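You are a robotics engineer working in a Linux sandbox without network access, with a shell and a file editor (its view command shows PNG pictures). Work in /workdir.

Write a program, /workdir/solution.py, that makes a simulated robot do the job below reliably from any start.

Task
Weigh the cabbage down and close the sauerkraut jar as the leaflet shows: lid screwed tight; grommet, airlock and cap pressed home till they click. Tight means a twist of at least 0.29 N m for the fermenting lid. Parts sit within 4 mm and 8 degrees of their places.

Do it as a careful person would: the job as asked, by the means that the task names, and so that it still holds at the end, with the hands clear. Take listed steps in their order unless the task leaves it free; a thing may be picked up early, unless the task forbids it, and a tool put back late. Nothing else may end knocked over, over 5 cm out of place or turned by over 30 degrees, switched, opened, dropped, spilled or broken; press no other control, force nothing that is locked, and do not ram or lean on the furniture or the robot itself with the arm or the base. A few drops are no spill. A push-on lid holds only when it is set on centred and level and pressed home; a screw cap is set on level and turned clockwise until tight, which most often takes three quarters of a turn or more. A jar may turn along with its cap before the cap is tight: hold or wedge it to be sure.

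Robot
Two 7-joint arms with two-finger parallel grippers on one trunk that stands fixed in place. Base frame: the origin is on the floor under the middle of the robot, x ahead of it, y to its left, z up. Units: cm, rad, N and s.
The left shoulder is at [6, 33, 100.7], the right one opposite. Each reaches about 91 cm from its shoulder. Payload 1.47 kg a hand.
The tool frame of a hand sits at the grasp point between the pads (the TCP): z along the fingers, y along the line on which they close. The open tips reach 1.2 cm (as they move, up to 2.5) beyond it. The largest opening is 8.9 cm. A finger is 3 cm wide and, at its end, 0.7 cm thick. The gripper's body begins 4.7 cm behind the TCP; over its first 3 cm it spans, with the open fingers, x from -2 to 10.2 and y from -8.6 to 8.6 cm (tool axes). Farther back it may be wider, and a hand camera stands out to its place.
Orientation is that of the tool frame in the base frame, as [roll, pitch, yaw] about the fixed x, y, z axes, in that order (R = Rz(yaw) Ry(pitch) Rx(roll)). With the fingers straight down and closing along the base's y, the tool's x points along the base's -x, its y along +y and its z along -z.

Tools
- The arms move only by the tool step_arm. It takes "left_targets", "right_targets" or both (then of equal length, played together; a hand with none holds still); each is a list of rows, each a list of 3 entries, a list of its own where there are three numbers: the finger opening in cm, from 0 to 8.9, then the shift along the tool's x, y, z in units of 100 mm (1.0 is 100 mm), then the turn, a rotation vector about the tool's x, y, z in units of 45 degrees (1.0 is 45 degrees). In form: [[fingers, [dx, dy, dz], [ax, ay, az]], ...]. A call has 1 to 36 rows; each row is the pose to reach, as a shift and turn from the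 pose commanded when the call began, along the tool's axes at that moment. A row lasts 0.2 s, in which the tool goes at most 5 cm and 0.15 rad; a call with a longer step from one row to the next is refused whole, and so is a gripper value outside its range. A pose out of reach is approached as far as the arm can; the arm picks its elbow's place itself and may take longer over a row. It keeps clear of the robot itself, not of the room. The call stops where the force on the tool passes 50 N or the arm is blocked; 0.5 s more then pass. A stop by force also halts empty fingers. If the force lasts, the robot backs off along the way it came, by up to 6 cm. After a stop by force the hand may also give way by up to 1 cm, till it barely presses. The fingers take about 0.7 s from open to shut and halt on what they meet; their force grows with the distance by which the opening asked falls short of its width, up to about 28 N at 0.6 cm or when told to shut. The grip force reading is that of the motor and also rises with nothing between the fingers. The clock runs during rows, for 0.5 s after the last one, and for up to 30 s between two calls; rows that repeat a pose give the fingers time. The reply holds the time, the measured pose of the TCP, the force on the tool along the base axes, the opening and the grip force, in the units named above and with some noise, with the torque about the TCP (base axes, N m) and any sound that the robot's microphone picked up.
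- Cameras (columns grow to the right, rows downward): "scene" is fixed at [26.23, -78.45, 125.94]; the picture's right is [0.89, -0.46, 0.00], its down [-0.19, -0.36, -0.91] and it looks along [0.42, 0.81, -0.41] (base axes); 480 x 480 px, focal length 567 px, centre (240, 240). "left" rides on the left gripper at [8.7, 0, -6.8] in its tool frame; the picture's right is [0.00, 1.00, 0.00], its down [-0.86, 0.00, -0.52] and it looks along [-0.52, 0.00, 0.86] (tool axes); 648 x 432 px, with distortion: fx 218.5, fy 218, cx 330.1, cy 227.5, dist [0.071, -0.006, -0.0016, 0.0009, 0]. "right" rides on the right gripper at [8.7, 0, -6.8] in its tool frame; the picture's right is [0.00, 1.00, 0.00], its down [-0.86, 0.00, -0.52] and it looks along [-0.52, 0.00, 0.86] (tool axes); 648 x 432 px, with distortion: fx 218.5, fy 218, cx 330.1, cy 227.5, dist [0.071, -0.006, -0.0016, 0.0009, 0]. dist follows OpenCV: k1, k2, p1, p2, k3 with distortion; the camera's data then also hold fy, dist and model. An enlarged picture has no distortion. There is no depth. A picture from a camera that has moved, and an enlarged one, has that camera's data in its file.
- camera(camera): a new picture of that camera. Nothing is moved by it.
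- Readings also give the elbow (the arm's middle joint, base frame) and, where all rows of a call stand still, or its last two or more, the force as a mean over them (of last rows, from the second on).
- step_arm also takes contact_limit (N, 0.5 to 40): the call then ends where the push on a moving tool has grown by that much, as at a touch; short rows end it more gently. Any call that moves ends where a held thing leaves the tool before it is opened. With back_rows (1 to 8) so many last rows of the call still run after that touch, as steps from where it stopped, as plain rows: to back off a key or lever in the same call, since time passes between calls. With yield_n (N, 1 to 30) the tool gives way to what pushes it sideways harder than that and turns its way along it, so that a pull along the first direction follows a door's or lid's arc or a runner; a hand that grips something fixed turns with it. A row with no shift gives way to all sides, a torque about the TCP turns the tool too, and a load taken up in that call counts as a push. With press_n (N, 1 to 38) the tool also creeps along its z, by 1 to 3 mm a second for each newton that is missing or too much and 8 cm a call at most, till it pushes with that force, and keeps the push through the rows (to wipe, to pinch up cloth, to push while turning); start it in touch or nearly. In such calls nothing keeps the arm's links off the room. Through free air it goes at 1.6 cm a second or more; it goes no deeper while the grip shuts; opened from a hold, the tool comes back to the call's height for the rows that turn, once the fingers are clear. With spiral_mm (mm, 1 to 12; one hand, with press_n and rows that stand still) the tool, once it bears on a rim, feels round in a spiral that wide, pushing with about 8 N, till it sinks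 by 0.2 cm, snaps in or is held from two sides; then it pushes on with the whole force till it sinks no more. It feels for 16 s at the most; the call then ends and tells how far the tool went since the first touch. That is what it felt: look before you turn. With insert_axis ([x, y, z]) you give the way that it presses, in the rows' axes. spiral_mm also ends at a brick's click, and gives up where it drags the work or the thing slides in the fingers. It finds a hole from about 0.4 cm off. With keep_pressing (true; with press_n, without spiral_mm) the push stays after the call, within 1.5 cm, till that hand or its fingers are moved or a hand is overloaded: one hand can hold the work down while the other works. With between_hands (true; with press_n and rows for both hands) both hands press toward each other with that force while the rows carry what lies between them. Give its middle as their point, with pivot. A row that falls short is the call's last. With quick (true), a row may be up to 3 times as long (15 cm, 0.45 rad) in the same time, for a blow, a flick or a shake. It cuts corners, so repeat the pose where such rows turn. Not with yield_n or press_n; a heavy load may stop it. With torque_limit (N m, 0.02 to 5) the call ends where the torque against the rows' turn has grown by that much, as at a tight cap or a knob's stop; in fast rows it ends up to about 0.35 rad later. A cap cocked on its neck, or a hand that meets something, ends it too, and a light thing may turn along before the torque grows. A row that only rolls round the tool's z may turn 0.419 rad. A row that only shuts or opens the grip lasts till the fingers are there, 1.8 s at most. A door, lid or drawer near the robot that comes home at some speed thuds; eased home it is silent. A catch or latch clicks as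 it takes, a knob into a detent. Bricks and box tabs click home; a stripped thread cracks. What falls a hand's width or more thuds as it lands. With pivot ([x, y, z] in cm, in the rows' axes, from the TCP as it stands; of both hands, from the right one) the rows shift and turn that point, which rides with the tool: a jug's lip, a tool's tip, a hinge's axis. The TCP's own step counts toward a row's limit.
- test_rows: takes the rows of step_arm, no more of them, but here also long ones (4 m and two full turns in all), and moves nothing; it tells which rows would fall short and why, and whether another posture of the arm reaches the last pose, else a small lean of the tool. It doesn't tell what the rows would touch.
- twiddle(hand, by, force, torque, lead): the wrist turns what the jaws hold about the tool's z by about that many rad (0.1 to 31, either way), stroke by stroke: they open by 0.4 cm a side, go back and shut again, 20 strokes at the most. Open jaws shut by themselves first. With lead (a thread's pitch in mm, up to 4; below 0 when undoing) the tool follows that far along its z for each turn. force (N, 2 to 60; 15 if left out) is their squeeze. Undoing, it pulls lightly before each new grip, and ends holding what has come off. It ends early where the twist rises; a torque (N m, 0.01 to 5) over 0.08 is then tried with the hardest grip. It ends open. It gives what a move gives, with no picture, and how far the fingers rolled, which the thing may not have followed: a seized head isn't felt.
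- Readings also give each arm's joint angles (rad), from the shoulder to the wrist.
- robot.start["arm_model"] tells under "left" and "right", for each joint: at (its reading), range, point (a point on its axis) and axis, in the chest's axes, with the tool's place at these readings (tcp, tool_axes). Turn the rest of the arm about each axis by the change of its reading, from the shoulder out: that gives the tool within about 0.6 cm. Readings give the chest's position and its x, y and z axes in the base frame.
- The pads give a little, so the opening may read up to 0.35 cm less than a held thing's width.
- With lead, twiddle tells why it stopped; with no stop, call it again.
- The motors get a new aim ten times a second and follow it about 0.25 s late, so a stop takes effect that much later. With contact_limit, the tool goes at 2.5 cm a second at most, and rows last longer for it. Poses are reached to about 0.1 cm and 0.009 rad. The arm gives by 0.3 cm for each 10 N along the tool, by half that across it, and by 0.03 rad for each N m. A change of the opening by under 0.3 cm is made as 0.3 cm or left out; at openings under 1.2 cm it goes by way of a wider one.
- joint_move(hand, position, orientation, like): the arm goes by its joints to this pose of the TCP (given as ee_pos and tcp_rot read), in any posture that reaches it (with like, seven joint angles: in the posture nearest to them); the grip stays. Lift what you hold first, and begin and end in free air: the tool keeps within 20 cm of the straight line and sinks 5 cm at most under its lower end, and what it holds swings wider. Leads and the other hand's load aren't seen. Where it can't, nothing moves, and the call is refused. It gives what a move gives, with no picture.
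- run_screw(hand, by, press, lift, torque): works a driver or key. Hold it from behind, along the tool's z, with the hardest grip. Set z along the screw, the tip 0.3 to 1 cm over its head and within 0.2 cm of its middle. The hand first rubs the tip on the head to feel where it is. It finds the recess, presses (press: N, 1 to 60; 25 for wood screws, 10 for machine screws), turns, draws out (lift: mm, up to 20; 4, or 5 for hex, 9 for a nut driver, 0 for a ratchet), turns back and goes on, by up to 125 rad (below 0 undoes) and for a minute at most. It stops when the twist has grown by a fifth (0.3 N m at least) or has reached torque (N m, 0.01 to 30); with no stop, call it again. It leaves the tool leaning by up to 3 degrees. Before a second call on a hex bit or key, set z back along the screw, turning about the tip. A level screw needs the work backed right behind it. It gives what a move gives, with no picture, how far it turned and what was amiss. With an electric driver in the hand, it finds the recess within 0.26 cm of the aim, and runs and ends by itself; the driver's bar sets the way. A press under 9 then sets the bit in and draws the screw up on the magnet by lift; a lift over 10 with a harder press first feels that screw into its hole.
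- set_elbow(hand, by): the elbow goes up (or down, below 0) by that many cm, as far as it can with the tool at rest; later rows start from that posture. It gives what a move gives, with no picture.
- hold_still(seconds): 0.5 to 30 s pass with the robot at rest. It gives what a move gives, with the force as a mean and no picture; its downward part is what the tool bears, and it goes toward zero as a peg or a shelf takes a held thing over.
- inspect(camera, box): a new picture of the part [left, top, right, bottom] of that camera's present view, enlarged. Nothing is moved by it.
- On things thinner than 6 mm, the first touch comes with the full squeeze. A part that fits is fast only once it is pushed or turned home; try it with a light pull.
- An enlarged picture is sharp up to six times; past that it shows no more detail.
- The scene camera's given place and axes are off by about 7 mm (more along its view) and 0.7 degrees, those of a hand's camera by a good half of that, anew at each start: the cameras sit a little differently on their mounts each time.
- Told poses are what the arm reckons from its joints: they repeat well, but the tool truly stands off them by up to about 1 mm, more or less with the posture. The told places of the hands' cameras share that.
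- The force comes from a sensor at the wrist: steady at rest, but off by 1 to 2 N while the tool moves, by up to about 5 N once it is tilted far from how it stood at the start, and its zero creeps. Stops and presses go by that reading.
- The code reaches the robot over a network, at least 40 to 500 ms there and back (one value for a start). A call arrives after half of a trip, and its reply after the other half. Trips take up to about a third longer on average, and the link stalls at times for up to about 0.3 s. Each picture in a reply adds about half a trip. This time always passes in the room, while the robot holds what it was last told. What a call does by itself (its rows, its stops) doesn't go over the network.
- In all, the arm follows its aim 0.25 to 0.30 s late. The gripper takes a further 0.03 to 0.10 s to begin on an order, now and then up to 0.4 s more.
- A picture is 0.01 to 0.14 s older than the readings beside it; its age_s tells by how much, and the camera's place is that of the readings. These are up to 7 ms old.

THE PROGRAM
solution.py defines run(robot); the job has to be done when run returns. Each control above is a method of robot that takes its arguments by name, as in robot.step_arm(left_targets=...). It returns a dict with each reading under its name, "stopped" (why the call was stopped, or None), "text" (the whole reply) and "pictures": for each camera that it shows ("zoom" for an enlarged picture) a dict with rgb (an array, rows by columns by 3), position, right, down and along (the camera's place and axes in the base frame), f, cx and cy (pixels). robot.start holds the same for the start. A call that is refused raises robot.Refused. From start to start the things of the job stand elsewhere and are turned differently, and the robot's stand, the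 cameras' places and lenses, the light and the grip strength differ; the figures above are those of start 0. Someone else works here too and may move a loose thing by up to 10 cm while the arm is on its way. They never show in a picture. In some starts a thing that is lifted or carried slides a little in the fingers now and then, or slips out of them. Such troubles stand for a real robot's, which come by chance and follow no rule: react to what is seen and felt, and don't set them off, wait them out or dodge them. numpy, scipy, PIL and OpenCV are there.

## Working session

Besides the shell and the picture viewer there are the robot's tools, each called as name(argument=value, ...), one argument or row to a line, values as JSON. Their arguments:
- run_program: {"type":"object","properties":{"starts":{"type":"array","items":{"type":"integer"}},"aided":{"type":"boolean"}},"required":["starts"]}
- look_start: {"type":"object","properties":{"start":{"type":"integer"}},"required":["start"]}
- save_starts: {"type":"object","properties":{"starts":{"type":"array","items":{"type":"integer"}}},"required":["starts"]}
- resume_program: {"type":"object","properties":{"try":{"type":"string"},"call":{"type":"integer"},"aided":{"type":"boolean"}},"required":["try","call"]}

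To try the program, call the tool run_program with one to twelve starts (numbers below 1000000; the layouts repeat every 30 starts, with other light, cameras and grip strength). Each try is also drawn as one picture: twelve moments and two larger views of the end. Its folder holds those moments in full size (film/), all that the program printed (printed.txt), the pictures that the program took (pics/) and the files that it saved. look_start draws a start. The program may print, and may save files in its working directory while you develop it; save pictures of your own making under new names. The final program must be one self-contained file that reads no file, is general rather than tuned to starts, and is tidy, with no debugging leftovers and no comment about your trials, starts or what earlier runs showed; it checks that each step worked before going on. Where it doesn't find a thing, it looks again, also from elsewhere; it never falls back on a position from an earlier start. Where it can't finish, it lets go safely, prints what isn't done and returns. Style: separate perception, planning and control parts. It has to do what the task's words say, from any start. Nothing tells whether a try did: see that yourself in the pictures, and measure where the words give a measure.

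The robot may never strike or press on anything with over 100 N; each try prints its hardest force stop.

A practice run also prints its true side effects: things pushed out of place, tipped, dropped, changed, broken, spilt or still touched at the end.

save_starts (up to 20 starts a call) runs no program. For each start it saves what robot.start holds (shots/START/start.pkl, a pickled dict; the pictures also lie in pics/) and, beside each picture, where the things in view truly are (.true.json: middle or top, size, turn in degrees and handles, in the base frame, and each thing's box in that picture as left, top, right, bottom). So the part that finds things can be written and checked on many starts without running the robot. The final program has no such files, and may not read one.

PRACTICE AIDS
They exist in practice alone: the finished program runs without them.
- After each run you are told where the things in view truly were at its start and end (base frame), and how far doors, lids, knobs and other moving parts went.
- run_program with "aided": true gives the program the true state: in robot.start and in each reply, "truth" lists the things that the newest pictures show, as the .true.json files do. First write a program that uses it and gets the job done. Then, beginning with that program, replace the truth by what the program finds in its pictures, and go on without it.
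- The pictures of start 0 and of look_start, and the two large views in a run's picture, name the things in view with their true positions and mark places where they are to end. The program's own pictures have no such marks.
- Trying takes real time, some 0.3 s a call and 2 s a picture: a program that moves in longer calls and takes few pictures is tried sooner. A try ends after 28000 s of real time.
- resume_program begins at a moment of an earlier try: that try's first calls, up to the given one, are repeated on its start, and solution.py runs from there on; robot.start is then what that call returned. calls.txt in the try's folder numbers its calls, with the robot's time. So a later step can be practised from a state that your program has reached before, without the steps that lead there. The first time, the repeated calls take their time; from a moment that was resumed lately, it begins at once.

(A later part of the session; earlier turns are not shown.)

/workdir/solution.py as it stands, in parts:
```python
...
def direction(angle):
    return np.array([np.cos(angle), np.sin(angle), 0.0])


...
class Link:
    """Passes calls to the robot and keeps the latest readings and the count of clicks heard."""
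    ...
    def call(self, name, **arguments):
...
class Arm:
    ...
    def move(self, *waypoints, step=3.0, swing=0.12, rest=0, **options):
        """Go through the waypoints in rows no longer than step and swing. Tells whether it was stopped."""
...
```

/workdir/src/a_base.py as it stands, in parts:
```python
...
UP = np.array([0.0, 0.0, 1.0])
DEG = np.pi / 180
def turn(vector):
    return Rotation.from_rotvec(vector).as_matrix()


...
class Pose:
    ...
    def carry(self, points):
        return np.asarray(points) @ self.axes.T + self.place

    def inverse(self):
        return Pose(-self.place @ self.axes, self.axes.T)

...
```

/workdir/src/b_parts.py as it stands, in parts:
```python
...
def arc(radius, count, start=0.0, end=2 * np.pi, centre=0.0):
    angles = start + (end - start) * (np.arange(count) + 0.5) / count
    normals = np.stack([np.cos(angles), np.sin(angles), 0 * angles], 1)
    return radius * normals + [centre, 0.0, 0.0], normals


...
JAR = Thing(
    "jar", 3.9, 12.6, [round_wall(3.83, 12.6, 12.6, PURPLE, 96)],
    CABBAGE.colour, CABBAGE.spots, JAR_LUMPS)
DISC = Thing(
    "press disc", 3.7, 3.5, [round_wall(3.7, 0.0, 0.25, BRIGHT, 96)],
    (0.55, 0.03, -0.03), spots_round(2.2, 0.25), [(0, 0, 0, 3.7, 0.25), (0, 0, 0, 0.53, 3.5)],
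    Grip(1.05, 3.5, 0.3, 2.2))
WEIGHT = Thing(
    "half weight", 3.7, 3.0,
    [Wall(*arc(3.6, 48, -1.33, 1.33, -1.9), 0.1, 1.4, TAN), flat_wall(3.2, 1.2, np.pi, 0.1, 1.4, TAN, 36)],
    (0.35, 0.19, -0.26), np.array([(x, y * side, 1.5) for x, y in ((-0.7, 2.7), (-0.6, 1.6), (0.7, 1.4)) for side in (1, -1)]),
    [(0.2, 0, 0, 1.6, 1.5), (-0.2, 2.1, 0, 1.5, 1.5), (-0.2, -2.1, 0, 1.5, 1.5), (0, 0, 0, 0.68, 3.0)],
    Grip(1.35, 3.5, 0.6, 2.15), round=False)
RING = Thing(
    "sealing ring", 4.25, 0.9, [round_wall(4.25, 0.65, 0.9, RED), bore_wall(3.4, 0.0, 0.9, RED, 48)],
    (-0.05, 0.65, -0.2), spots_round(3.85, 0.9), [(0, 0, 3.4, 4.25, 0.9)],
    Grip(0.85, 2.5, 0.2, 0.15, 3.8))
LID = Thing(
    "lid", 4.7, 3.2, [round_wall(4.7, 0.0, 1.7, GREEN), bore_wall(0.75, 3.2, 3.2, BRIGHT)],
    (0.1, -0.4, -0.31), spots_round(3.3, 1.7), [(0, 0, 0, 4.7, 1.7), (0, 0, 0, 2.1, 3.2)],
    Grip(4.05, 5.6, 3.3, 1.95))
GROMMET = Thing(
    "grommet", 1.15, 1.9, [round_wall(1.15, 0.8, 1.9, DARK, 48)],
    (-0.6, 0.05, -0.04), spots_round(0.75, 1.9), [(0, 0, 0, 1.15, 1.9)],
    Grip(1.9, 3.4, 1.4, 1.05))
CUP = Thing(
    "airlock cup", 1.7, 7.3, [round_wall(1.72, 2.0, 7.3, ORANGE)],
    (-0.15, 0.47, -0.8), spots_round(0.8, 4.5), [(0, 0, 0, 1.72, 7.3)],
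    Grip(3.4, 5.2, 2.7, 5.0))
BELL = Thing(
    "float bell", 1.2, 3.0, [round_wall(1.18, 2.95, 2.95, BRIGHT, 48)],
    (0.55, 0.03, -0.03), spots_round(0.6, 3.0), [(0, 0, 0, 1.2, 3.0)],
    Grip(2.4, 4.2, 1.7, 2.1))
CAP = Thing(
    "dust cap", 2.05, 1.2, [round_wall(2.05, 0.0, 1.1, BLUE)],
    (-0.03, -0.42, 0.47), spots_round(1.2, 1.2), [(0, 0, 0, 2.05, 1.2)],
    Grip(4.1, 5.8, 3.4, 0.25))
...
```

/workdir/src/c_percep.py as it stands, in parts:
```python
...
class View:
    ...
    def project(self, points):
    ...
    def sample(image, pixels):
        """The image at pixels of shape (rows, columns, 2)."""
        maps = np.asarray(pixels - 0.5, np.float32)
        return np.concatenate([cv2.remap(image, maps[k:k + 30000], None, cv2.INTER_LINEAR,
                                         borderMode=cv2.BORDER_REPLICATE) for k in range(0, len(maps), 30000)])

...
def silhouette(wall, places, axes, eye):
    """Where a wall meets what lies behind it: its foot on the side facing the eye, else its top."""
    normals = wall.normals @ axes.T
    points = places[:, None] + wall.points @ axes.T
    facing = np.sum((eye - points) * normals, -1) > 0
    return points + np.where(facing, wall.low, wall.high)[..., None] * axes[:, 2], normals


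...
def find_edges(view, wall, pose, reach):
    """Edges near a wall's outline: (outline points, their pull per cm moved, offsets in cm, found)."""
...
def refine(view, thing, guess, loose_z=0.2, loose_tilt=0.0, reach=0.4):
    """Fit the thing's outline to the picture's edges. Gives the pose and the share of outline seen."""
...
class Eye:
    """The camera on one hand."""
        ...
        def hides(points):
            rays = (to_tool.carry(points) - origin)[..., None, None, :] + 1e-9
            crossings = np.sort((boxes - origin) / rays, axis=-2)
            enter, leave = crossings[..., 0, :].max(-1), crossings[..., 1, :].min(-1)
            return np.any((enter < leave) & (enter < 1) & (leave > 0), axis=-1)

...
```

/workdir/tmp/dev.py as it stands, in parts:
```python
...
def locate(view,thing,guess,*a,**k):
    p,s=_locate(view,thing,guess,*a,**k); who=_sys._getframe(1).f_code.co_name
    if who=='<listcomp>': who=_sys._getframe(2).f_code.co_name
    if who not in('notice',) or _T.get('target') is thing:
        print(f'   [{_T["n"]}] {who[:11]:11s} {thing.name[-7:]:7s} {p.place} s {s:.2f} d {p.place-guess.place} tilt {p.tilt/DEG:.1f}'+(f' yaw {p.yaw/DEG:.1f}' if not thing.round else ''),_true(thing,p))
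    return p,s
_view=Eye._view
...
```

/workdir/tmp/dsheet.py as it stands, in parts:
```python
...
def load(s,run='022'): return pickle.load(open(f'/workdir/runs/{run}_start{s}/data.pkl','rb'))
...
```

```bash
cd /workdir; cut -c1-190 runs/027_start2/printed.txt | grep -v 'lower $' | head -150
```

```text
   [6] sight       lid     [ 62.02 -19.8   74.78] s 0.84 d [-0.01 -0.14 -0.23] tilt 0.0 err [-0.48 -0.   -0.22] Ttilt 0
   [8] sight       lid     [ 61.99 -19.83  74.93] s 0.88 d [-0.03 -0.03  0.14] tilt 0.0 err [-0.51 -0.03 -0.07] Ttilt 0
   [10] sight       lid     [ 62.21 -20.33  74.9 ] s 0.93 d [ 0.22 -0.5  -0.03] tilt 0.0 err [-0.29 -0.53 -0.1 ] Ttilt 0
   [12] sight       lid     [ 61.94 -19.8   74.93] s 0.90 d [-0.26  0.53  0.03] tilt 0.0 err [-0.56  0.   -0.07] Ttilt 0
   [14] sight       lid     [ 62.28 -19.32  74.93] s 0.82 d [0.33 0.48 0.01] tilt 0.0 err [-0.22  0.48 -0.07] Ttilt 0
   [16] sight       lid     [ 62.   -19.82  74.87] s 0.83 d [-0.28 -0.5  -0.07] tilt 0.0 err [-0.5  -0.02 -0.13] Ttilt 0
   mount miss 0.043 6 (np.float64(75.02466835301955), 3.0) [ 62.53 -19.85  75.04]
      [18] ['stopped in row 12 (right hand): CONTACT'] z 77.97
   [20] lower left 0.63 foot None
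   mount miss 0.178 6 (np.float64(74.9667991304412), 0.02) [ 62.53 -19.85  74.97]
   [21] calibrate (array([ 0.19, -0.45, -0.19]), array([ 0.12, -0.04,  0.14]), array([ 62.53, -19.85,  74.97]))
   [24] measure_jar jar     [81.55 -9.04 74.96] s 1.00 d [ 0.86 -0.09 -0.  ] tilt 0.0 err [ 0.05 -0.04 -0.04] Ttilt 0
   [26] measure_jar jar     [81.53 -9.04 74.97] s 1.00 d [-0.02  0.    0.01] tilt 0.0 err [ 0.03 -0.04 -0.03] Ttilt 0
   [28] read_label (array([81.53, -9.04, 74.97]), np.float64(-179.0), 1696)
== fit press disc t 62.8 call 28
   [30] notice      ss disc [62.54  3.47 74.97] s 1.00 d [ 0.55 -0.06  0.  ] tilt 0.0 err [ 0.04 -0.03  0.02] Ttilt 0
   [33] pick_up     ss disc [62.55  3.46 74.95] s 1.00 d [ 0.01 -0.01 -0.01] tilt 0.0 err [ 0.05 -0.04  0.  ] Ttilt 0
   [35] pick_up h 30->20 lean 31 goal [81.53 -9.04 83.57] merit 6.1 w 1.06 f 15.8 q [ 0.19 -0.52  0.17]
   [37] check_hold  ss disc [ 77.63 -10.3   89.39] s 0.99 d [-0.02  0.   -0.02] tilt 0.1 err [ 0.02  0.   -0.06] Ttilt 0
   [37] line_up     jar     [81.53 -9.06 74.97] s 0.80 d [-0.01 -0.02 -0.  ] tilt 0.0 err [ 0.03 -0.06 -0.03] Ttilt 0
      [44] ['stopped in row 16 (right hand): CONTACT'] z 88.76
   [46] lower left 0.52 foot [81.5  -9.05 83.52]
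   [50] inspect_fit ss disc [81.5  -9.02 83.52] s 1.00 d [-0.02  0.04 -0.05] tilt 0.0 err [ 0.   -0.02 -0.03] Ttilt 0
== fit half weight t 101.5 call 50
   [52] notice       weight [62.54 12.67 74.94] s 1.00 d [-0.02 -0.02 -0.  ] tilt 0.0 yaw -89.9 err [ 0.04  0.02 -0.06] Ttilt 0 Tyaw -90.0
   [52] notice       weight [73.05 12.66 74.99] s 1.00 d [-0.04 -0.03  0.03] tilt 0.0 yaw -90.2 err [ 0.05  0.01 -0.01] Ttilt 0 Tyaw -90.0
   [56] pick_up      weight [73.   12.66 74.98] s 0.76 d [-0.05 -0.01 -0.01] tilt 0.0 yaw -92.4 err [-0.01  0.01 -0.02] Ttilt 0 Tyaw -90.0
   [58] pick_up h 39->40 lean 31 goal [ 81.56 -11.01  83.77] merit 3.7 w 1.29 f 27.9 q [ 0.33 -0.37  0.55]
   [60] check_hold   weight [ 78.15 -11.64  89.35] s 0.91 d [-0.13  0.06 -0.06] tilt 0.2 yaw -89.3 err [-0.15  0.02 -0.15] Ttilt 0 Tyaw -87.0
   [60] line_up     jar     [81.52 -9.05 74.97] s 0.90 d [-0.    0.01 -0.  ] tilt 0.0 err [ 0.02 -0.05 -0.03] Ttilt 0
   [67] lower left -0.05 foot [ 81.57 -11.04  84.17]
   [71] inspect_fit  weight [ 81.75 -10.94  83.56] s 1.00 d [ 0.19  0.05 -0.21] tilt 0.0 yaw -88.0 err [ 0.06  0.01 -0.34] Ttilt 0 Tyaw -88.0
== fit half weight t 138.5 call 71
   [73] notice       weight [62.53 12.65 74.98] s 1.00 d [-0.01 -0.01  0.05] tilt 0.0 yaw -90.3 err [ 0.03  0.   -0.02] Ttilt 0 Tyaw -90.0
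   [78] pick_up      weight [62.51 12.7  74.98] s 0.98 d [-0.03  0.04 -0.  ] tilt 0.0 yaw -90.0 err [ 0.01  0.05 -0.02] Ttilt 0 Tyaw -90.0
   [80] pick_up h 100->-20 lean 31 goal [65.03 11.34 74.97] merit 9.4 w 1.29 f 17.9 q [ 0.96 -0.43  0.89]
   [82] check_hold   weight [64.93 11.35 76.87] s 1.00 d [-0.02  0.03 -0.1 ] tilt 0.2 yaw 149.6 err [ 0.12 -0.03 -0.13] Ttilt 0 Tyaw 150.0
      [83] ['stopped in row 11 (right hand): CONTACT'] z 80.07
   [85] lower left 0.62 foot [64.93 11.37 74.89]
   [89] notice       weight [64.88 11.34 74.93] s 1.00 d [-0.05 -0.03  0.05] tilt 0.3 yaw 149.7 err [ 0.06 -0.04 -0.06] Ttilt 0 Tyaw 150.0
   [93] pick_up      weight [64.76 11.2  74.93] s 0.79 d [-0.11 -0.14 -0.  ] tilt 0.3 yaw 149.7 err [-0.05 -0.18 -0.06] Ttilt 0 Tyaw 150.0
   [95] pick_up h 79->20 lean 31 goal [81.49 -7.1  83.77] merit 3.5 w 1.29 f 17.7 q [ 0.83 -0.44  0.62]
   [97] check_hold   weight [ 77.4  -10.54  89.33] s 0.81 d [-0.01  0.03  0.  ] tilt 0.1 yaw 91.4 err [-0.1   0.   -0.07] Ttilt 0 Tyaw 91.0
   [97] line_up     jar     [81.55 -9.08 74.97] s 0.57 d [ 0.03 -0.03 -0.  ] tilt 0.0 err [ 0.05  0.02 -0.03] Ttilt 0
   [103] lower left 0.00 foot [81.52 -7.07 84.55]
   [107] inspect_fit  weight [81.68 -6.95 83.51] s 1.00 d [ 0.16  0.18 -0.26] tilt 0.0 yaw 91.1 err [ 0.07  0.1  -0.39] Ttilt 0 Tyaw 91.0
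== fit sealing ring t 205.6 call 107
   [109] notice      ng ring [62.52 -7.64 75.02] s 1.00 d [-0.04 -0.01  0.01] tilt 0.0 err [ 0.02 -0.04  0.07] Ttilt 0
   [112] pick_up     ng ring [62.54 -7.61 74.99] s 0.98 d [ 0.02  0.04 -0.03] tilt 0.0 err [ 0.04 -0.01  0.04] Ttilt 0
   [114] pick_up h 30->20 lean 31 goal [81.55 -9.08 86.87] merit 3.8 w 0.89 f 15.0 q [ 0.22 -0.67  0.03]
   [116] check_hold  ng ring [ 79.01 -13.95  89.3 ] s 1.00 d [-0.01  0.05 -0.03] tilt 0.1 err [ 0.01  0.04 -0.05] Ttilt 0
   [116] line_up     jar     [81.52 -9.06 74.97] s 0.59 d [-0.03  0.02 -0.  ] tilt 0.0 err [ 0.02  0.04 -0.03] Ttilt 0
   [122] lower left 0.05 foot [81.53 -9.08 87.52]
The sealing ring has caught on the rim; lining it up again.
   [125] check_hold  ng ring [ 79.01 -13.92  89.34] s 0.98 d [-0.01 -0.   -0.02] tilt 0.2 err [ 0.01 -0.03 -0.01] Ttilt 0
   [125] line_up     jar     [81.53 -9.04 74.97] s 0.59 d [ 0.01  0.02 -0.  ] tilt 0.0 err [ 0.03  0.06 -0.03] Ttilt 0
   [131] lower left -0.03 foot [81.59 -9.   87.42]
   [135] inspect_fit ng ring [81.57 -9.   86.87] s 0.87 d [0.03 0.03 0.  ] tilt 0.0 err [ 0.07 -0.    0.02] Ttilt 0
== fit lid t 251.9 call 135
   [137] notice      lid     [ 62.5  -19.85  74.98] s 0.97 d [-0.02  0.03  0.06] tilt 0.0 err [ 0.   -0.05 -0.02] Ttilt 0
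   [140] pick_up     lid     [ 62.56 -19.82  74.97] s 0.89 d [ 0.06  0.03 -0.01] tilt 0.0 err [ 0.06 -0.02 -0.03] Ttilt 0
   [142] pick_up h 10->20 lean 31 goal [81.57 -9.   86.87] merit 6.5 w 4.03 f 27.7 q [ 0.07 -0.68  0.01]
   [144] check_hold  lid     [ 77.85 -10.35  89.5 ] s 0.83 d [-0.    0.03 -0.06] tilt 0.2 err [ 0.05 -0.05 -0.1 ] Ttilt 0
   [144] line_up     ng ring [81.59 -9.03 86.87] s 0.59 d [ 0.03 -0.03  0.  ] tilt 0.0 err [ 0.09 -0.03  0.02] Ttilt 0
      [150] ['stopped in row 10 (right hand): CONTACT'] z 91.79
   [152] lower left 0.56 foot [81.55 -9.05 86.83]
   [156] inspect_fit lid     [81.55 -9.04 86.84] s 1.00 d [-0.04 -0.01 -0.02] tilt 0.0 err [ 0.05 -0.04 -0.06] Ttilt 0
        h 14 z 91.72 Tz -0.01 F [0.  2.3 0.3] w 3.99
        h -22 z 91.68 Tz 0.01 F [-0.7  0.8  0.3] w 3.99
        h 14 z 91.65 Tz 0.0 F [-1.7  0.4  0.3] w 4.03
        h -22 z 91.61 Tz 0.01 F [-1.8  0.   0.3] w 4.03
        h 14 z 91.61 Tz 0.01 F [-3.3 -0.3  0.2] w 4.09
        h -22 z 91.56 Tz 0.04 F [-4.   0.7  0.2] w 4.09
        h 15 z 91.55 Tz -0.03 F [-2.7  0.2  0.4] w 3.99
        h -22 z 91.51 Tz 0.04 F [-3.8  0.1  0.3] w 3.99
        h 14 z 91.46 Tz 0.01 F [-2.7 -0.1  0.3] w 4.03
        h -22 z 91.46 Tz 0.01 F [-1.3  1.5  0.2] w 4.03
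        h 14 z 91.4 Tz 0.01 F [-2.   0.8  0.1] w 4.09
      [192] ['stopped in row 7 (right hand): the torque grew by the amount asked'] z 91.4
        h -3 z 91.4 Tz -0.15 F [-0.6  0.8  0.1] w 4.09
        h -5 z 91.4 Tz 0.25 F [ 1.5 -1.   0.2] w 4.03
        h -6 z 91.4 Tz 0.21 F [ 1.6 -0.8  0.3] w 4.03
        h -7 z 91.4 Tz 0.21 F [-0.1 -0.9  0.5] w 4.03
        h -8 z 91.4 Tz 0.21 F [-0.4 -1.1  0.1] w 3.99
        h -9 z 91.41 Tz 0.18 F [ 1.6 -0.9  0.2] w 3.99
        h -10 z 91.41 Tz 0.26 F [-0.8 -0.9  0.7] w 3.99
        h -11 z 91.41 Tz 0.21 F [-0.2 -0.3  0.3] w 3.99
        h -12 z 91.41 Tz 0.27 F [-0.3 -0.3  0.7] w 3.96
        h -13 z 91.41 Tz 0.39 F [-1.5 -0.8  0.4] w 3.96
        h -14 z 91.41 Tz 0.43 F [-1.4 -1.2  0.4] w 3.96
   [206] tighten_lid lid     [81.56 -9.02 86.31] s 1.00 d [ 0.    0.02 -0.06] tilt 0.0 err [ 0.06 -0.02 -0.09] Ttilt 0
== fit grommet t 399.8 call 206
   [208] notice      grommet [ 74.05 -25.06  76.43] s 1.00 d [-0.03  0.01 -0.01] tilt 0.0 err [ 0.05 -0.06 -0.02] Ttilt 0
   [211] pick_up     grommet [ 74.03 -25.05  76.42] s 1.00 d [-0.02  0.01 -0.  ] tilt 0.0 err [ 0.03 -0.05 -0.03] Ttilt 0
   [213] pick_up h -10->20 lean 31 goal [81.56 -9.02 88.71] merit 4.0 w 1.68 f 10.0 q [-0.03 -0.51  0.26]
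   [215] check_hold  grommet [ 77.66 -10.47  91.27] s 0.65 d [ 0.07 -0.14  0.  ] tilt 0.2 err [ 0.06 -0.17 -0.08] Ttilt 0
   [215] line_up     lid     [81.56 -9.03 86.32] s 0.95 d [ 0.01 -0.01  0.  ] tilt 0.0 err [ 0.06 -0.03 -0.08] Ttilt 0
      [220] ['stopped in row 6 (right hand): CONTACT'] z 93.63
   [222] lower left 1.38 foot [81.49 -9.01 89.52]
   [224] ease_in foot [81.42 -9.   89.62]
The grommet has caught on the rim; lining it up again.
   [227] check_hold  grommet [ 77.63 -10.37  91.24] s 1.00 d [-0.11  0.17 -0.06] tilt 0.0 err [ 0.03  0.03 -0.11] Ttilt 0
   [227] line_up     lid     [81.56 -9.02 86.32] s 0.93 d [-0.01  0.01  0.01] tilt 0.0 err [ 0.06 -0.02 -0.08] Ttilt 0
      [233] ['stopped in row 7 (right hand): CONTACT'] z 93.46
   [235] lower left 1.29 foot [81.56 -9.04 89.45]
   [237] ease_in foot [81.47 -9.06 88.7 ]
        push [-0.44  0.49  1.51] z 92.88 lag 0.00
        push [-0.92  0.91  5.18] z 92.87 lag 0.49
        push [-0.68  0.19 20.2 ] z 92.81 lag 2.34
      [241] ['heard: snap'] z 92.54
        push [-0.08  1.06 27.33] z 92.54 lag 3.12
      [242] ['heard: pop'] z 92.57
        push [-0.08  1.06 27.33] z 92.57 lag 2.37
   [242] press_home True foot [81.48 -9.03 88.4 ]
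      [243] ['heard: snap'] z 92.55
   [246] inspect_fit grommet [81.56 -9.   88.67] s 0.88 d [ 0.    0.02 -0.05] tilt 0.0 err [ 0.06 -0.    0.02] Ttilt 0
== fit airlock cup t 460.9 call 246
   [248] notice      ock cup [ 74.02 -30.84  75.23] s 1.00 d [-0.01  0.02  0.03] tilt 0.0 err [ 0.02 -0.04 -0.02] Ttilt 0
   [252] pick_up     ock cup [ 74.01 -30.82  75.23] s 0.74 d [-0.01  0.03  0.  ] tilt 0.0 err [ 0.01 -0.02 -0.02] Ttilt 0
   [254] pick_up h 0->20 lean 31 goal [81.56 -9.   88.57] merit 6.3 w 3.43 f 27.3 q [ 0.14 -0.29  0.22]
   [256] check_hold  ock cup [ 77.76 -10.3   92.34] s 1.00 d [0.01 0.02 0.02] tilt 0.2 err [ 0.08  0.01 -0.01] Ttilt 0
   [256] line_up     grommet [81.56 -9.06 88.67] s 1.00 d [ 0.   -0.06  0.  ] tilt 0.0 err [ 0.06 -0.06  0.02] Ttilt 0
      [262] ['stopped in row 21 (right hand): CONTACT'] z 96.5
   [264] lower left 0.57 foot [81.52 -9.05 88.56]
        push [-0.77  0.27  0.97] z 96.5 lag 0.00
        push [-1.54  0.5   4.45] z 96.49 lag 0.49
        push [-0.37 -0.05 20.25] z 96.47 lag 2.51
      [268] ['heard: snap', 'stopped in row 4 (right hand): the arm was blocked'] z 96.38
        push [ 1.3   0.92 28.33] z 96.38 lag 3.43
        push [ 1.3   0.92 28.33] z 96.38 lag 0.00
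   [269] press_home True foot [81.57 -9.05 88.44]
   [273] inspect_fit ock cup [81.54 -9.01 88.43] s 1.00 d [-0.02  0.06 -0.14] tilt 0.0 err [ 0.04 -0.01 -0.12] Ttilt 0
== fit float bell t 506.2 call 273
   [275] notice      at bell [ 60.03 -29.02  75.01] s 1.00 d [-0.08  0.04  0.02] tilt 0.0 err [ 0.03 -0.02  0.01] Ttilt 0
   [278] pick_up     at bell [ 60.08 -29.    75.01] s 0.96 d [0.04 0.02 0.  ] tilt 0.0 err [ 0.08 -0.    0.01] Ttilt 0
   [280] pick_up h 0->20 lean 31 goal [81.54 -9.01 91.53] merit 3.0 w 2.41 f 27.4 q [-0.17 -0.41 -0.08]
   [282] check_hold  at bell [ 78.18 -10.15  97.45] s 0.37 d [0.48 0.18 0.01] tilt 0.1 err [0.58 0.15 0.05] Ttilt 0
   [282] line_up     ock cup [81.52 -9.04 88.43] s 1.00 d [-0.02 -0.03  0.  ] tilt 0.0 err [ 0.02 -0.04 -0.12] Ttilt 0
   [285] lower left 0.00 foot [81.61 -9.03 93.68]
   [289] inspect_fit at bell [81.56 -9.   91.69] s 1.00 d [0.04 0.04 0.16] tilt 0.0 err [0.06 0.   0.09] Ttilt 0
== fit dust cap t 536.0 call 289
   [291] notice      ust cap [ 66.49 -31.22  75.02] s 1.00 d [-0.1   0.02  0.13] tilt 0.0 err [-0.01 -0.02  0.02] Ttilt 0
   [294] pick_up     ust cap [ 66.57 -31.22  75.  ] s 0.97 d [ 0.08 -0.01 -0.03] tilt 0.0 err [ 0.07 -0.02 -0.  ] Ttilt 0
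   [296] pick_up h 0->20 lean 31 goal [81.52 -9.04 94.93] merit 5.2 w 4.09 f 27.4 q [-0.   -0.32 -0.03]
   [298] check_hold  ust cap [ 77.65 -10.25  97.36] s 0.97 d [-0.01  0.01 -0.08] tilt 0.3 err [ 0.05  0.05 -0.04] Ttilt 0
   [298] line_up     ock cup [81.53 -9.   88.43] s 1.00 d [0.   0.04 0.  ] tilt 0.0 err [ 0.03 -0.   -0.12] Ttilt 0
      [304] ['stopped in row 6 (right hand): CONTACT'] z 98.98
   [306] lower left 1.38 foot [81.48 -8.98 95.72]
   [308] ease_in foot [81.49 -8.97 95.75]
The dust cap has caught on the rim; lining it up again.
```

View /workdir/runs/027_start2/film.png

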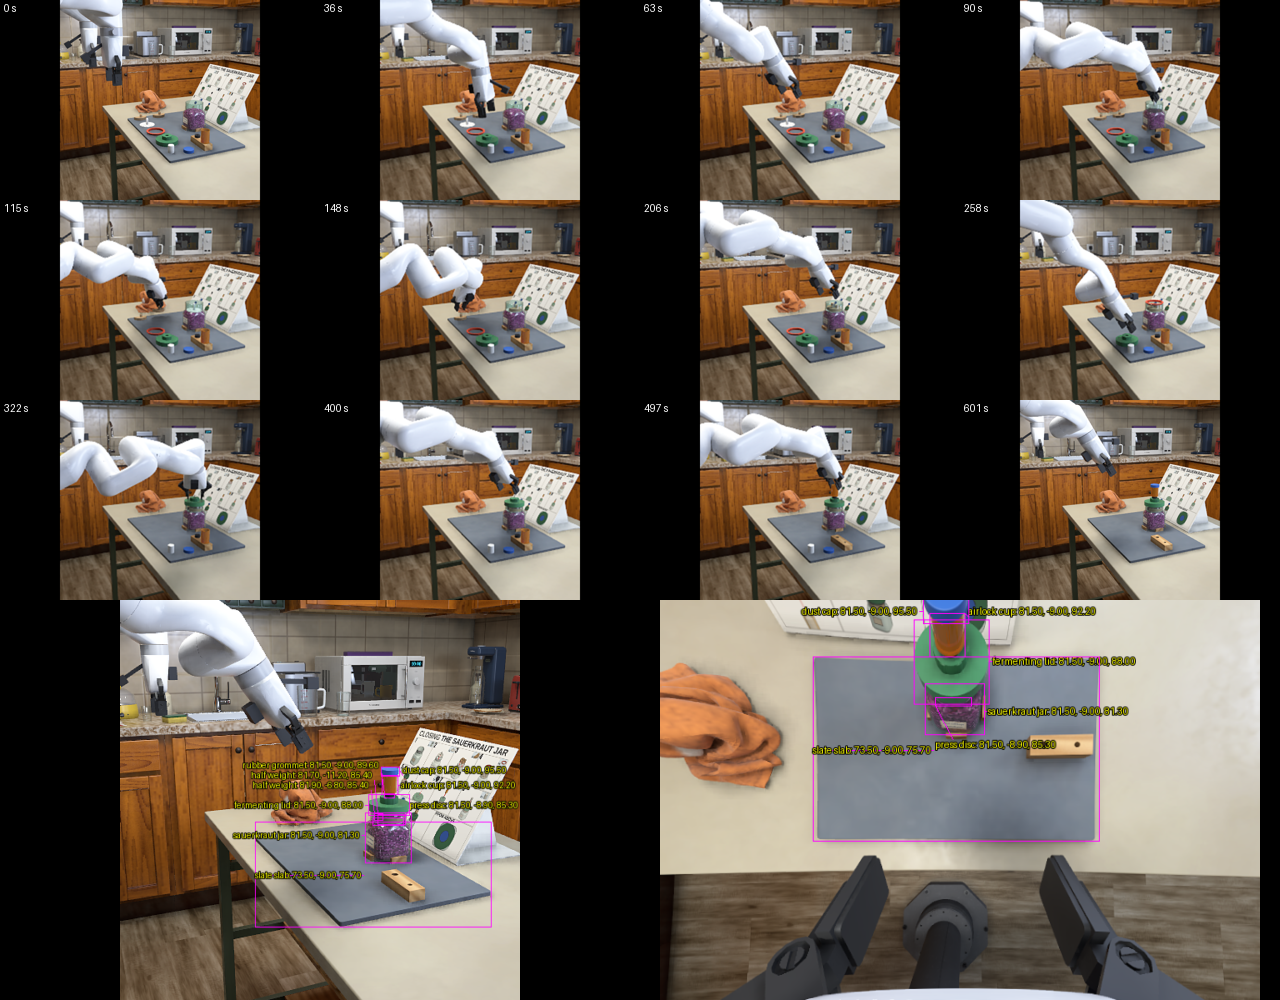

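```bash
cd /workdir; cat > tmp/vw.py <<'EOF'
"""rebuild the program's views of a run; overlay outlines"""
import pickle,glob,sys,os
from PIL import Image
exec(''.join(open(f'/workdir/src/{f}.py').read() for f in ('a_base','b_parts','c_percep','d_plan')))
np.set_printoptions(precision=2,suppress=True,linewidth=170)
TH={t.name:t for t in (JAR,DISC,WEIGHT,RING,LID,GROMMET,CUP,BELL,CAP)}
NAMES={'jar':'sauerkraut jar','lid':'fermenting lid','grommet':'rubber grommet'}
class _A: pass
def views(run):
    d=glob.glob(f'/workdir/runs/{run}*')[0] if not os.path.isdir(f'/workdir/runs/{run}') else f'/workdir/runs/{run}'
    V=pickle.load(open(d+'/views.pkl','rb')); P=[p for p in sorted(glob.glob(d+'/pics/*.png'),key=lambda p:int(os.path.basename(p).split('_')[0])) if not os.path.basename(p).startswith('000')]
    assert len(P)==len(V),(len(P),len(V))
    for v,p in zip(V,P): v['file']=p
    return {v['n']:v for v in V}
def view(v):
    e=Eye.__new__(Eye); e.arm=_A(); e.arm.pose=Pose(*v['tool']); e.arm.width=v['width']
    pic=dict(v['meta'],rgb=np.array(Image.open(v['file']).convert('RGB')))
    cam=Pose(*v['cam']); e.error=Pose(np.zeros(3)); e.told=e.arm.pose.inverse()@cam
    pic.update(position=cam.place,right=cam.axes[:,0],down=cam.axes[:,1],along=cam.axes[:,2])
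    return e._view(pic)
def truth(v,thing,near=None):
    c=[t for t in v['truth'] or [] if t['name']==NAMES.get(thing.name,thing.name)]
    if not c: return None
    near=v['tool'][0] if near is None else near
    t=min(c,key=lambda t:np.linalg.norm(np.array(t['centre'])-near))
    R=turn(UP*t['yaw']*DEG)
    return Pose(np.array(t['centre'])-R@[.25 if thing is WEIGHT else 0,0,thing.height/2],R)
def draw(w,thing,poses,crop=None,size=420):
    img=np.clip(w.rgb-12,0,255).astype(np.uint8)
    px=w.project(poses[0].carry(np.concatenate([arc(thing.radius+(crop or 1.0),16)[0]+UP*z for z in (0,thing.height)])))
    c=(px.min(0)+px.max(0))/2; h=np.ptp(px,axis=0).max()/2; k=size/(2*h)
    M=np.array([[k,0,-(c[0]-h)*k],[0,k,-(c[1]-h)*k]]); M2=M.copy(); M2[:,2]+=0.5*k-0.5
    img=cv2.warpAffine(img,M2,(size,size),flags=cv2.INTER_CUBIC)
    for pose,col in zip(poses,[(0,255,0),(255,0,0),(0,255,255)]):
        for wall in thing.walls:
            pts,_=silhouette(wall,pose.place[None],pose.axes,w.camera.place); hid=w.hides(pts[0])
            for p,hd in zip(w.project(pts[0]),hid):
                q=(M@[*p,1]-0.5)*16; cv2.circle(img,(int(q[0]),int(q[1])),10 if hd else 20,(255,255,0) if hd else col,-1,cv2.LINE_AA,4)
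    return img
def sheet(imgs,out,cols=3):
    imgs=list(imgs)
    while len(imgs)%cols: imgs.append(np.zeros_like(imgs[0]))
    Image.fromarray(np.vstack([np.hstack(imgs[k:k+cols]) for k in range(0,len(imgs),cols)])).save(out)
EOF
cat > tmp/t5.py <<'EOF'
exec(open('/workdir/tmp/vw.py').read())
V=views('027'); I=[]
for n,th in [(56,WEIGHT),(60,WEIGHT),(97,WEIGHT),(107,WEIGHT),(215,GROMMET),(282,BELL)]:
    v=V[n]; w=view(v); T=truth(v,th); p,s=locate(w,th,T,0.6,0.15,0.02); print(n,T.place,p.place-T.place,s,p.yaw/DEG,T.yaw/DEG)
    I.append(draw(w,th,[T,p],0.5))
sheet(I,'/workdir/tmp/o.png')
EOF
python3 tmp/t5.py
```

```text
56 [73.   12.65 75.  ] [ 0.01 -0.1  -0.25] 1.0 -90.47167206542085 -89.99999999999999
60 [ 78.29 -11.65  89.5 ] [-0.14  0.06 -0.04] 0.8571428571428571 -89.95156494654583 -87.0
97 [ 77.5  -10.55  89.4 ] [-0.1   0.02 -0.  ] 0.8 91.35752393540218 91.0
107 [ 81.69 -10.85  83.9 ] [ 0.05 -0.04 -0.18] 1.0 -87.96282003884332 -88.0
215 [ 77.6  -10.3   91.35] [ 0.09 -0.18  0.  ] 0.625 -58.00000026216211 -58.00000000000001
282 [ 77.6 -10.3  97.4] [0.56 0.23 0.  ] 0.3 -70.00000150738154 -70.0
```

View /workdir/tmp/o.png

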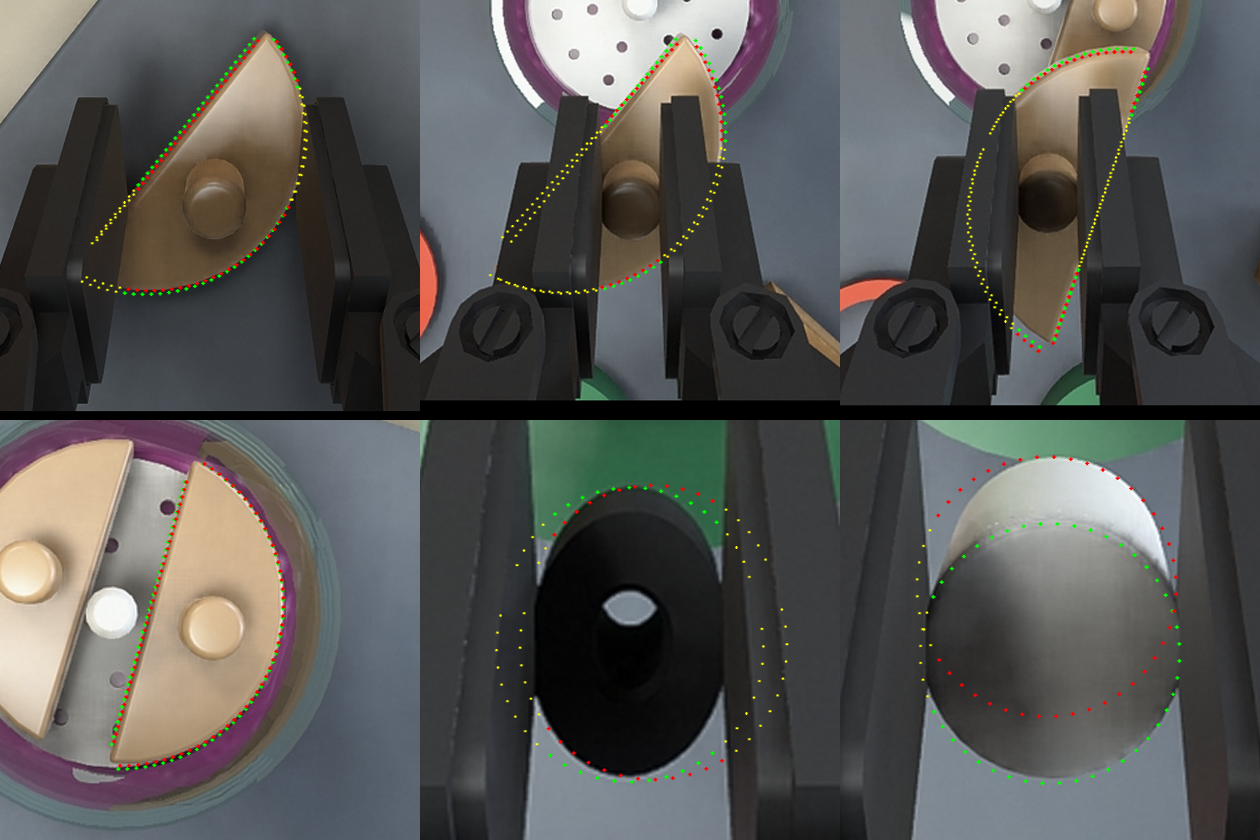

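```bash
cd /workdir; cat > tmp/t6.py <<'EOF'
exec(open('/workdir/tmp/vw.py').read())
V=views('027')
print([t for t in V[56]['truth'] if 'weight' in t['name']][0])
for n,near in [(56,None),(78,None),(93,None),(71,None),(107,(81.7,-11,85)),(107,(81.7,-7,85)),(82,None)]:
    v=V[n]; w=view(v); T=truth(v,WEIGHT,near and np.array(near))
    p,s=refine(w,WEIGHT,T,loose_z=0.001)
    out=[]
    loc=[]
    for wall in WEIGHT.walls:
        pts,pulls,off,found=find_edges(w,wall,p,0.25)
        hz=pulls*[1,1,0]; e=pts+hz*(off/np.sum(hz*hz,1))[:,None]
        loc.append(p.inverse().carry(e[found]))
    a,f=loc
    r=least_squares(lambda x:np.hypot(a[:,0]-x[0],a[:,1]-x[1])-x[2],[-1.9,0,3.6],loss='cauchy',f_scale=.02)
    print(n,p.place-T.place,f'{p.yaw/DEG-T.yaw/DEG:.1f}','arc',r.x,'apex %.2f'%(r.x[0]+r.x[2]),'flat %.2f'%np.median(f[:,0]),'z',np.median(f[:,2]).round(1),'width %.2f'%(r.x[0]+r.x[2]-np.median(f[:,0])),len(a),len(f))
# straighten one picture at the heights of the top face and the peg's top
v=V[107]; w=view(v); T=truth(v,WEIGHT,np.array((81.7,-11,85))); p,s=refine(w,WEIGHT,T,loose_z=0.001); I=[]
for z in (1.5,3.0):
    xs=np.arange(-2,2.5,.008); ys=np.arange(-4,4,.008); G=np.stack(np.meshgrid(xs,ys),-1); P=p.carry(np.concatenate([G,np.full(G.shape[:2]+(1,),z)],-1))
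    im=np.clip(w.sample(w.rgb,w.project(P))-12,0,255).astype(np.uint8)
    for x in np.arange(-2,2.5,.5): im[::6,int((x+2)/.008)]=(0,0,255) if x else (255,0,0)
    for y in np.arange(-4,4,.5): im[int((y+4)/.008),::6]=(0,0,255) if y else (255,0,0)
    I.append(im)
sheet(I,'/workdir/tmp/o.png',2)
EOF
python3 tmp/t6.py
```

```text
{'name': 'half weight', 'centre': [62.5, 12.4, 76.5], 'size': [2.9, 7.0, 3.0], 'yaw': -90.0, 'tilt': 0, 'foot_top_z': [75.0, 78.0]}
56 [ 0.02  0.01 -0.  ] -2.3 arc [-1.83 -0.02  3.53] apex 1.70 flat -1.15 z 0.1 width 2.84 28 26
78 [-0.41 -0.05 -0.  ] -4.9 arc [-1.95  0.25  3.52] apex 1.57 flat -1.16 z 0.1 width 2.73 20 23
93 [-0.06 -0.17 -0.  ] -0.4 arc [-1.75 -0.13  3.41] apex 1.66 flat -1.20 z 1.4 width 2.86 39 33
71 [-0.01  0.03 -0.  ] -0.0 arc [-1.84  0.06  3.51] apex 1.67 flat -1.19 z 0.1 width 2.85 48 36
107 [-0.03 -0.04 -0.  ] 0.0 arc [-1.85  0.08  3.5 ] apex 1.66 flat -1.19 z 0.1 width 2.85 48 36
107 [ 0.06  0.04 -0.  ] -0.5 arc [-1.82 -0.03  3.51] apex 1.68 flat -1.15 z 0.1 width 2.83 48 36
82 [ 0.11 -0.07 -0.  ] -0.4 arc [-1.84 -0.05  3.52] apex 1.68 flat -1.20 z 0.1 width 2.88 23 21
```

View /workdir/tmp/o.png

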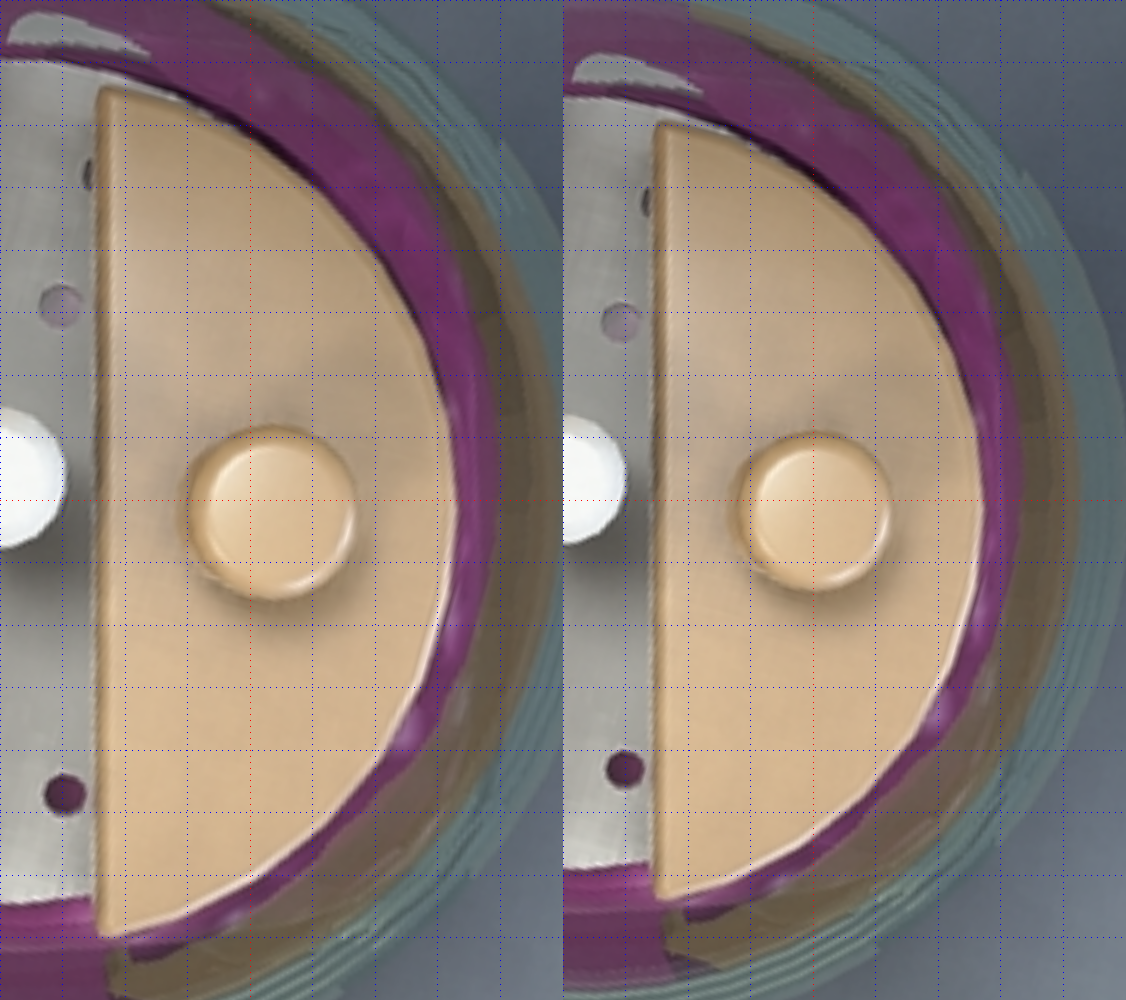

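```bash
cd /workdir; ls start0 start0/pics shots/2 shots/2/pics; cat shots/2/pics/*scene*.true.json | head -c 2500
```

```text
shots/2:
pics
start.pkl

shots/2/pics:
000_left.json
000_left.png
000_left.true.json
000_right.json
000_right.png
000_right.true.json
000_scene.json
000_scene.png
000_scene.true.json

start0:
pics

start0/pics:
000_left.json
000_left.png
000_right.json
000_right.png
000_scene.json
000_scene.png
{"time_s": 0.0, "things": [{"name": "press disc", "centre": [62.5, 3.5, 76.7], "size": [7.4, 7.4, 3.5], "yaw": -90.0, "tilt": 0, "foot_top_z": [75.0, 78.5], "box": [191, 283, 227, 306]}, {"name": "half weight", "centre": [62.5, 12.4, 76.5], "size": [2.9, 7.0, 3.0], "yaw": -90.0, "tilt": 0, "foot_top_z": [75.0, 78.0], "box": [177, 273, 208, 289]}, {"name": "half weight", "centre": [73.0, 12.4, 76.5], "size": [2.9, 7.0, 3.0], "yaw": -90.0, "tilt": 0, "foot_top_z": [75.0, 78.0], "box": [223, 268, 251, 283]}, {"name": "sealing ring", "centre": [62.5, -7.6, 75.4], "size": [8.5, 8.5, 0.9], "yaw": -90.0, "tilt": 0, "foot_top_z": [75.0, 75.9], "box": [207, 306, 252, 325]}, {"name": "float bell", "centre": [60.0, -29.0, 76.5], "size": [2.4, 2.4, 3.0], "yaw": -90.0, "tilt": 0, "foot_top_z": [75.0, 78.0], "box": [259, 345, 274, 369]}, {"name": "fermenting lid", "centre": [62.5, -19.8, 76.6], "size": [9.4, 9.4, 3.2], "yaw": -90.0, "tilt": 0, "foot_top_z": [75.0, 78.2], "box": [230, 320, 284, 353]}, {"name": "rubber grommet", "centre": [74.0, -25.0, 77.4], "size": [2.3, 2.3, 1.9], "yaw": -90.0, "tilt": 0, "foot_top_z": [76.5, 78.4], "box": [323, 321, 337, 332]}, {"name": "airlock cup", "centre": [74.0, -30.8, 78.9], "size": [3.4, 3.4, 7.3], "yaw": -90.0, "tilt": 0, "foot_top_z": [75.3, 82.6], "box": [337, 308, 360, 346]}, {"name": "dust cap", "centre": [66.5, -31.2, 75.6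], "size": [4.1, 4.1, 1.2], "yaw": -90.0, "tilt": 0, "foot_top_z": [75.0, 76.2], "box": [296, 352, 322, 369]}]}
```

View /workdir/start0/pics/000_scene.png

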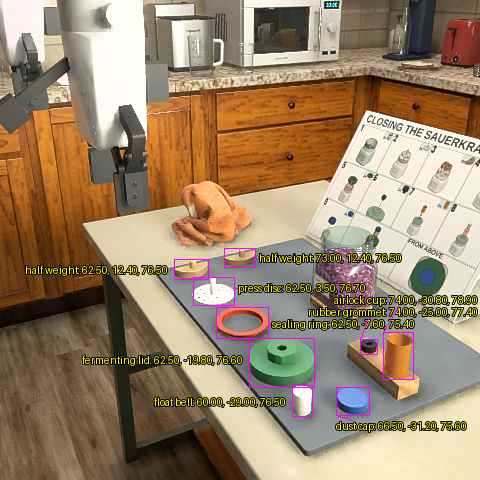

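```bash
cd /workdir; cat src/[a-f]_*.py > solution.py; cat >> solution.py <<'EOF'
np.set_printoptions(precision=2,suppress=True,linewidth=170)
def run(robot):
    L=Link(robot); arm=Arm(L,'right'); arm.order=GROMMET.grip.order
    outward=direction(arm.reach.outward(arm.pose.place)); side=np.cross(UP,outward)
    for k in range(9):
        d=-0.4
        arm.move(Pose(arm.aim.place-d*(UP+0.16*outward),turn(0.0125*d*side)@arm.aim.axes),rest=2)
        r=L.readings
        print(k,arm.force,r['right_wrist_torque'],arm.pose.place,r['right_tcp_rot'],arm.width,[l for l in r['text'].split('\n') if l.startswith(('heard','stopped'))])
    r=L.call('inspect',camera='right',box=[250,180,410,290]); print([t for t in r['truth'] if 'grom' in t['name']])
EOF
```

```text
(no output)
```

resume_program(
  try="027_start2",
  call=241,
  aided=true,
)

```text
start 2: the program ran to its end; ended at 466 s after 10 calls; force stops 0; side effects: w grommet is still touched; picture: runs/028_start2/film.png
truly, at the start (base frame, cm): press disc middle [62.5, 3.5, 76.7], turned -90.0 degrees; half weight middle [62.5, 12.4, 76.5], turned -90.0 degrees; half weight middle [73.0, 12.4, 76.5], turned -90.0 degrees; sealing ring middle [62.5, -7.6, 75.4], turned -90.0 degrees; float bell middle [60.0, -29.0, 76.5], turned -90.0 degrees; fermenting lid middle [62.5, -19.8, 76.6], turned -90.0 degrees; rubber grommet middle [74.0, -25.0, 77.4], turned -90.0 degrees; airlock cup middle [74.0, -30.8, 78.9], turned -90.0 degrees; dust cap middle [66.5, -31.2, 75.6], turned -90.0 degrees
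truly, at the end (base frame, cm): press disc middle [81.5, -8.9, 85.4], turned -103.0 degrees; half weight middle [81.9, -6.8, 85.4], turned 87.0 degrees; half weight middle [81.7, -11.2, 85.4], turned -92.0 degrees; sealing ring middle [81.6, -9.0, 87.4], turned -105.0 degrees; float bell middle [60.0, -29.0, 76.5], turned -90.0 degrees; fermenting lid middle [81.6, -9.0, 88.0], turned -179.0 degrees; rubber grommet middle [81.6, -9.0, 90.3], turned -48.0 degrees; airlock cup middle [74.0, -30.8, 78.9], turned -90.0 degrees; dust cap middle [66.5, -31.2, 75.6], turned -90.0 degrees; sauerkraut jar middle [81.5, -9.0, 81.3], turned -94.0 degrees; slate slab middle [73.5, -9.0, 75.7], turned -90.0 degrees; airlock leaflet middle [104.0, 1.4, 87.3], turned -92.0 degrees
0 [ 1.42  1.62 23.84] [-0.18, -0.2, 0.0] [81.46 -9.11 92.54] [-3.142, -0.541, 0.352] 2.11 []
1 [-0.29  0.93 21.04] [-0.17, -0.11, -0.01] [81.46 -9.11 92.54] [-3.142, -0.541, 0.352] 2.11 []
2 [ 1.79  1.76 17.2 ] [-0.18, -0.15, -0.02] [81.46 -9.11 92.55] [-3.141, -0.537, 0.352] 2.11 []
3 [-0.08  1.   14.57] [-0.18, -0.11, -0.03] [81.46 -9.11 92.55] [-3.141, -0.539, 0.352] 2.11 []
4 [-1.85  0.37 11.69] [-0.1, 0.0, -0.02] [81.46 -9.1  92.55] [-3.141, -0.539, 0.352] 2.11 []
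5 [-0.32  0.93  8.05] [-0.08, -0.11, -0.04] [81.47 -9.1  92.55] [-3.141, -0.537, 0.352] 2.11 []
6 [-2.86  0.11  5.14] [-0.22, -0.15, -0.05] [81.48 -9.1  92.55] [3.141, -0.535, 0.353] 2.11 []
7 [-2.99  0.92  1.84] [-0.28, 0.0, -0.04] [81.48 -9.11 92.55] [3.141, -0.535, 0.353] 2.11 []
8 [-3.58  0.02 -0.15] [-0.05, 0.04, -0.03] [81.57 -9.11 93.18] [-3.14, -0.548, 0.351] 2.11 ['heard: pop']
[{'name': 'rubber grommet', 'centre': [81.6, -9.0, 90.3], 'size': [2.3, 2.3, 1.9], 'yaw': -48.0, 'tilt': 0, 'foot_top_z': [89.4, 91.3]}]
```

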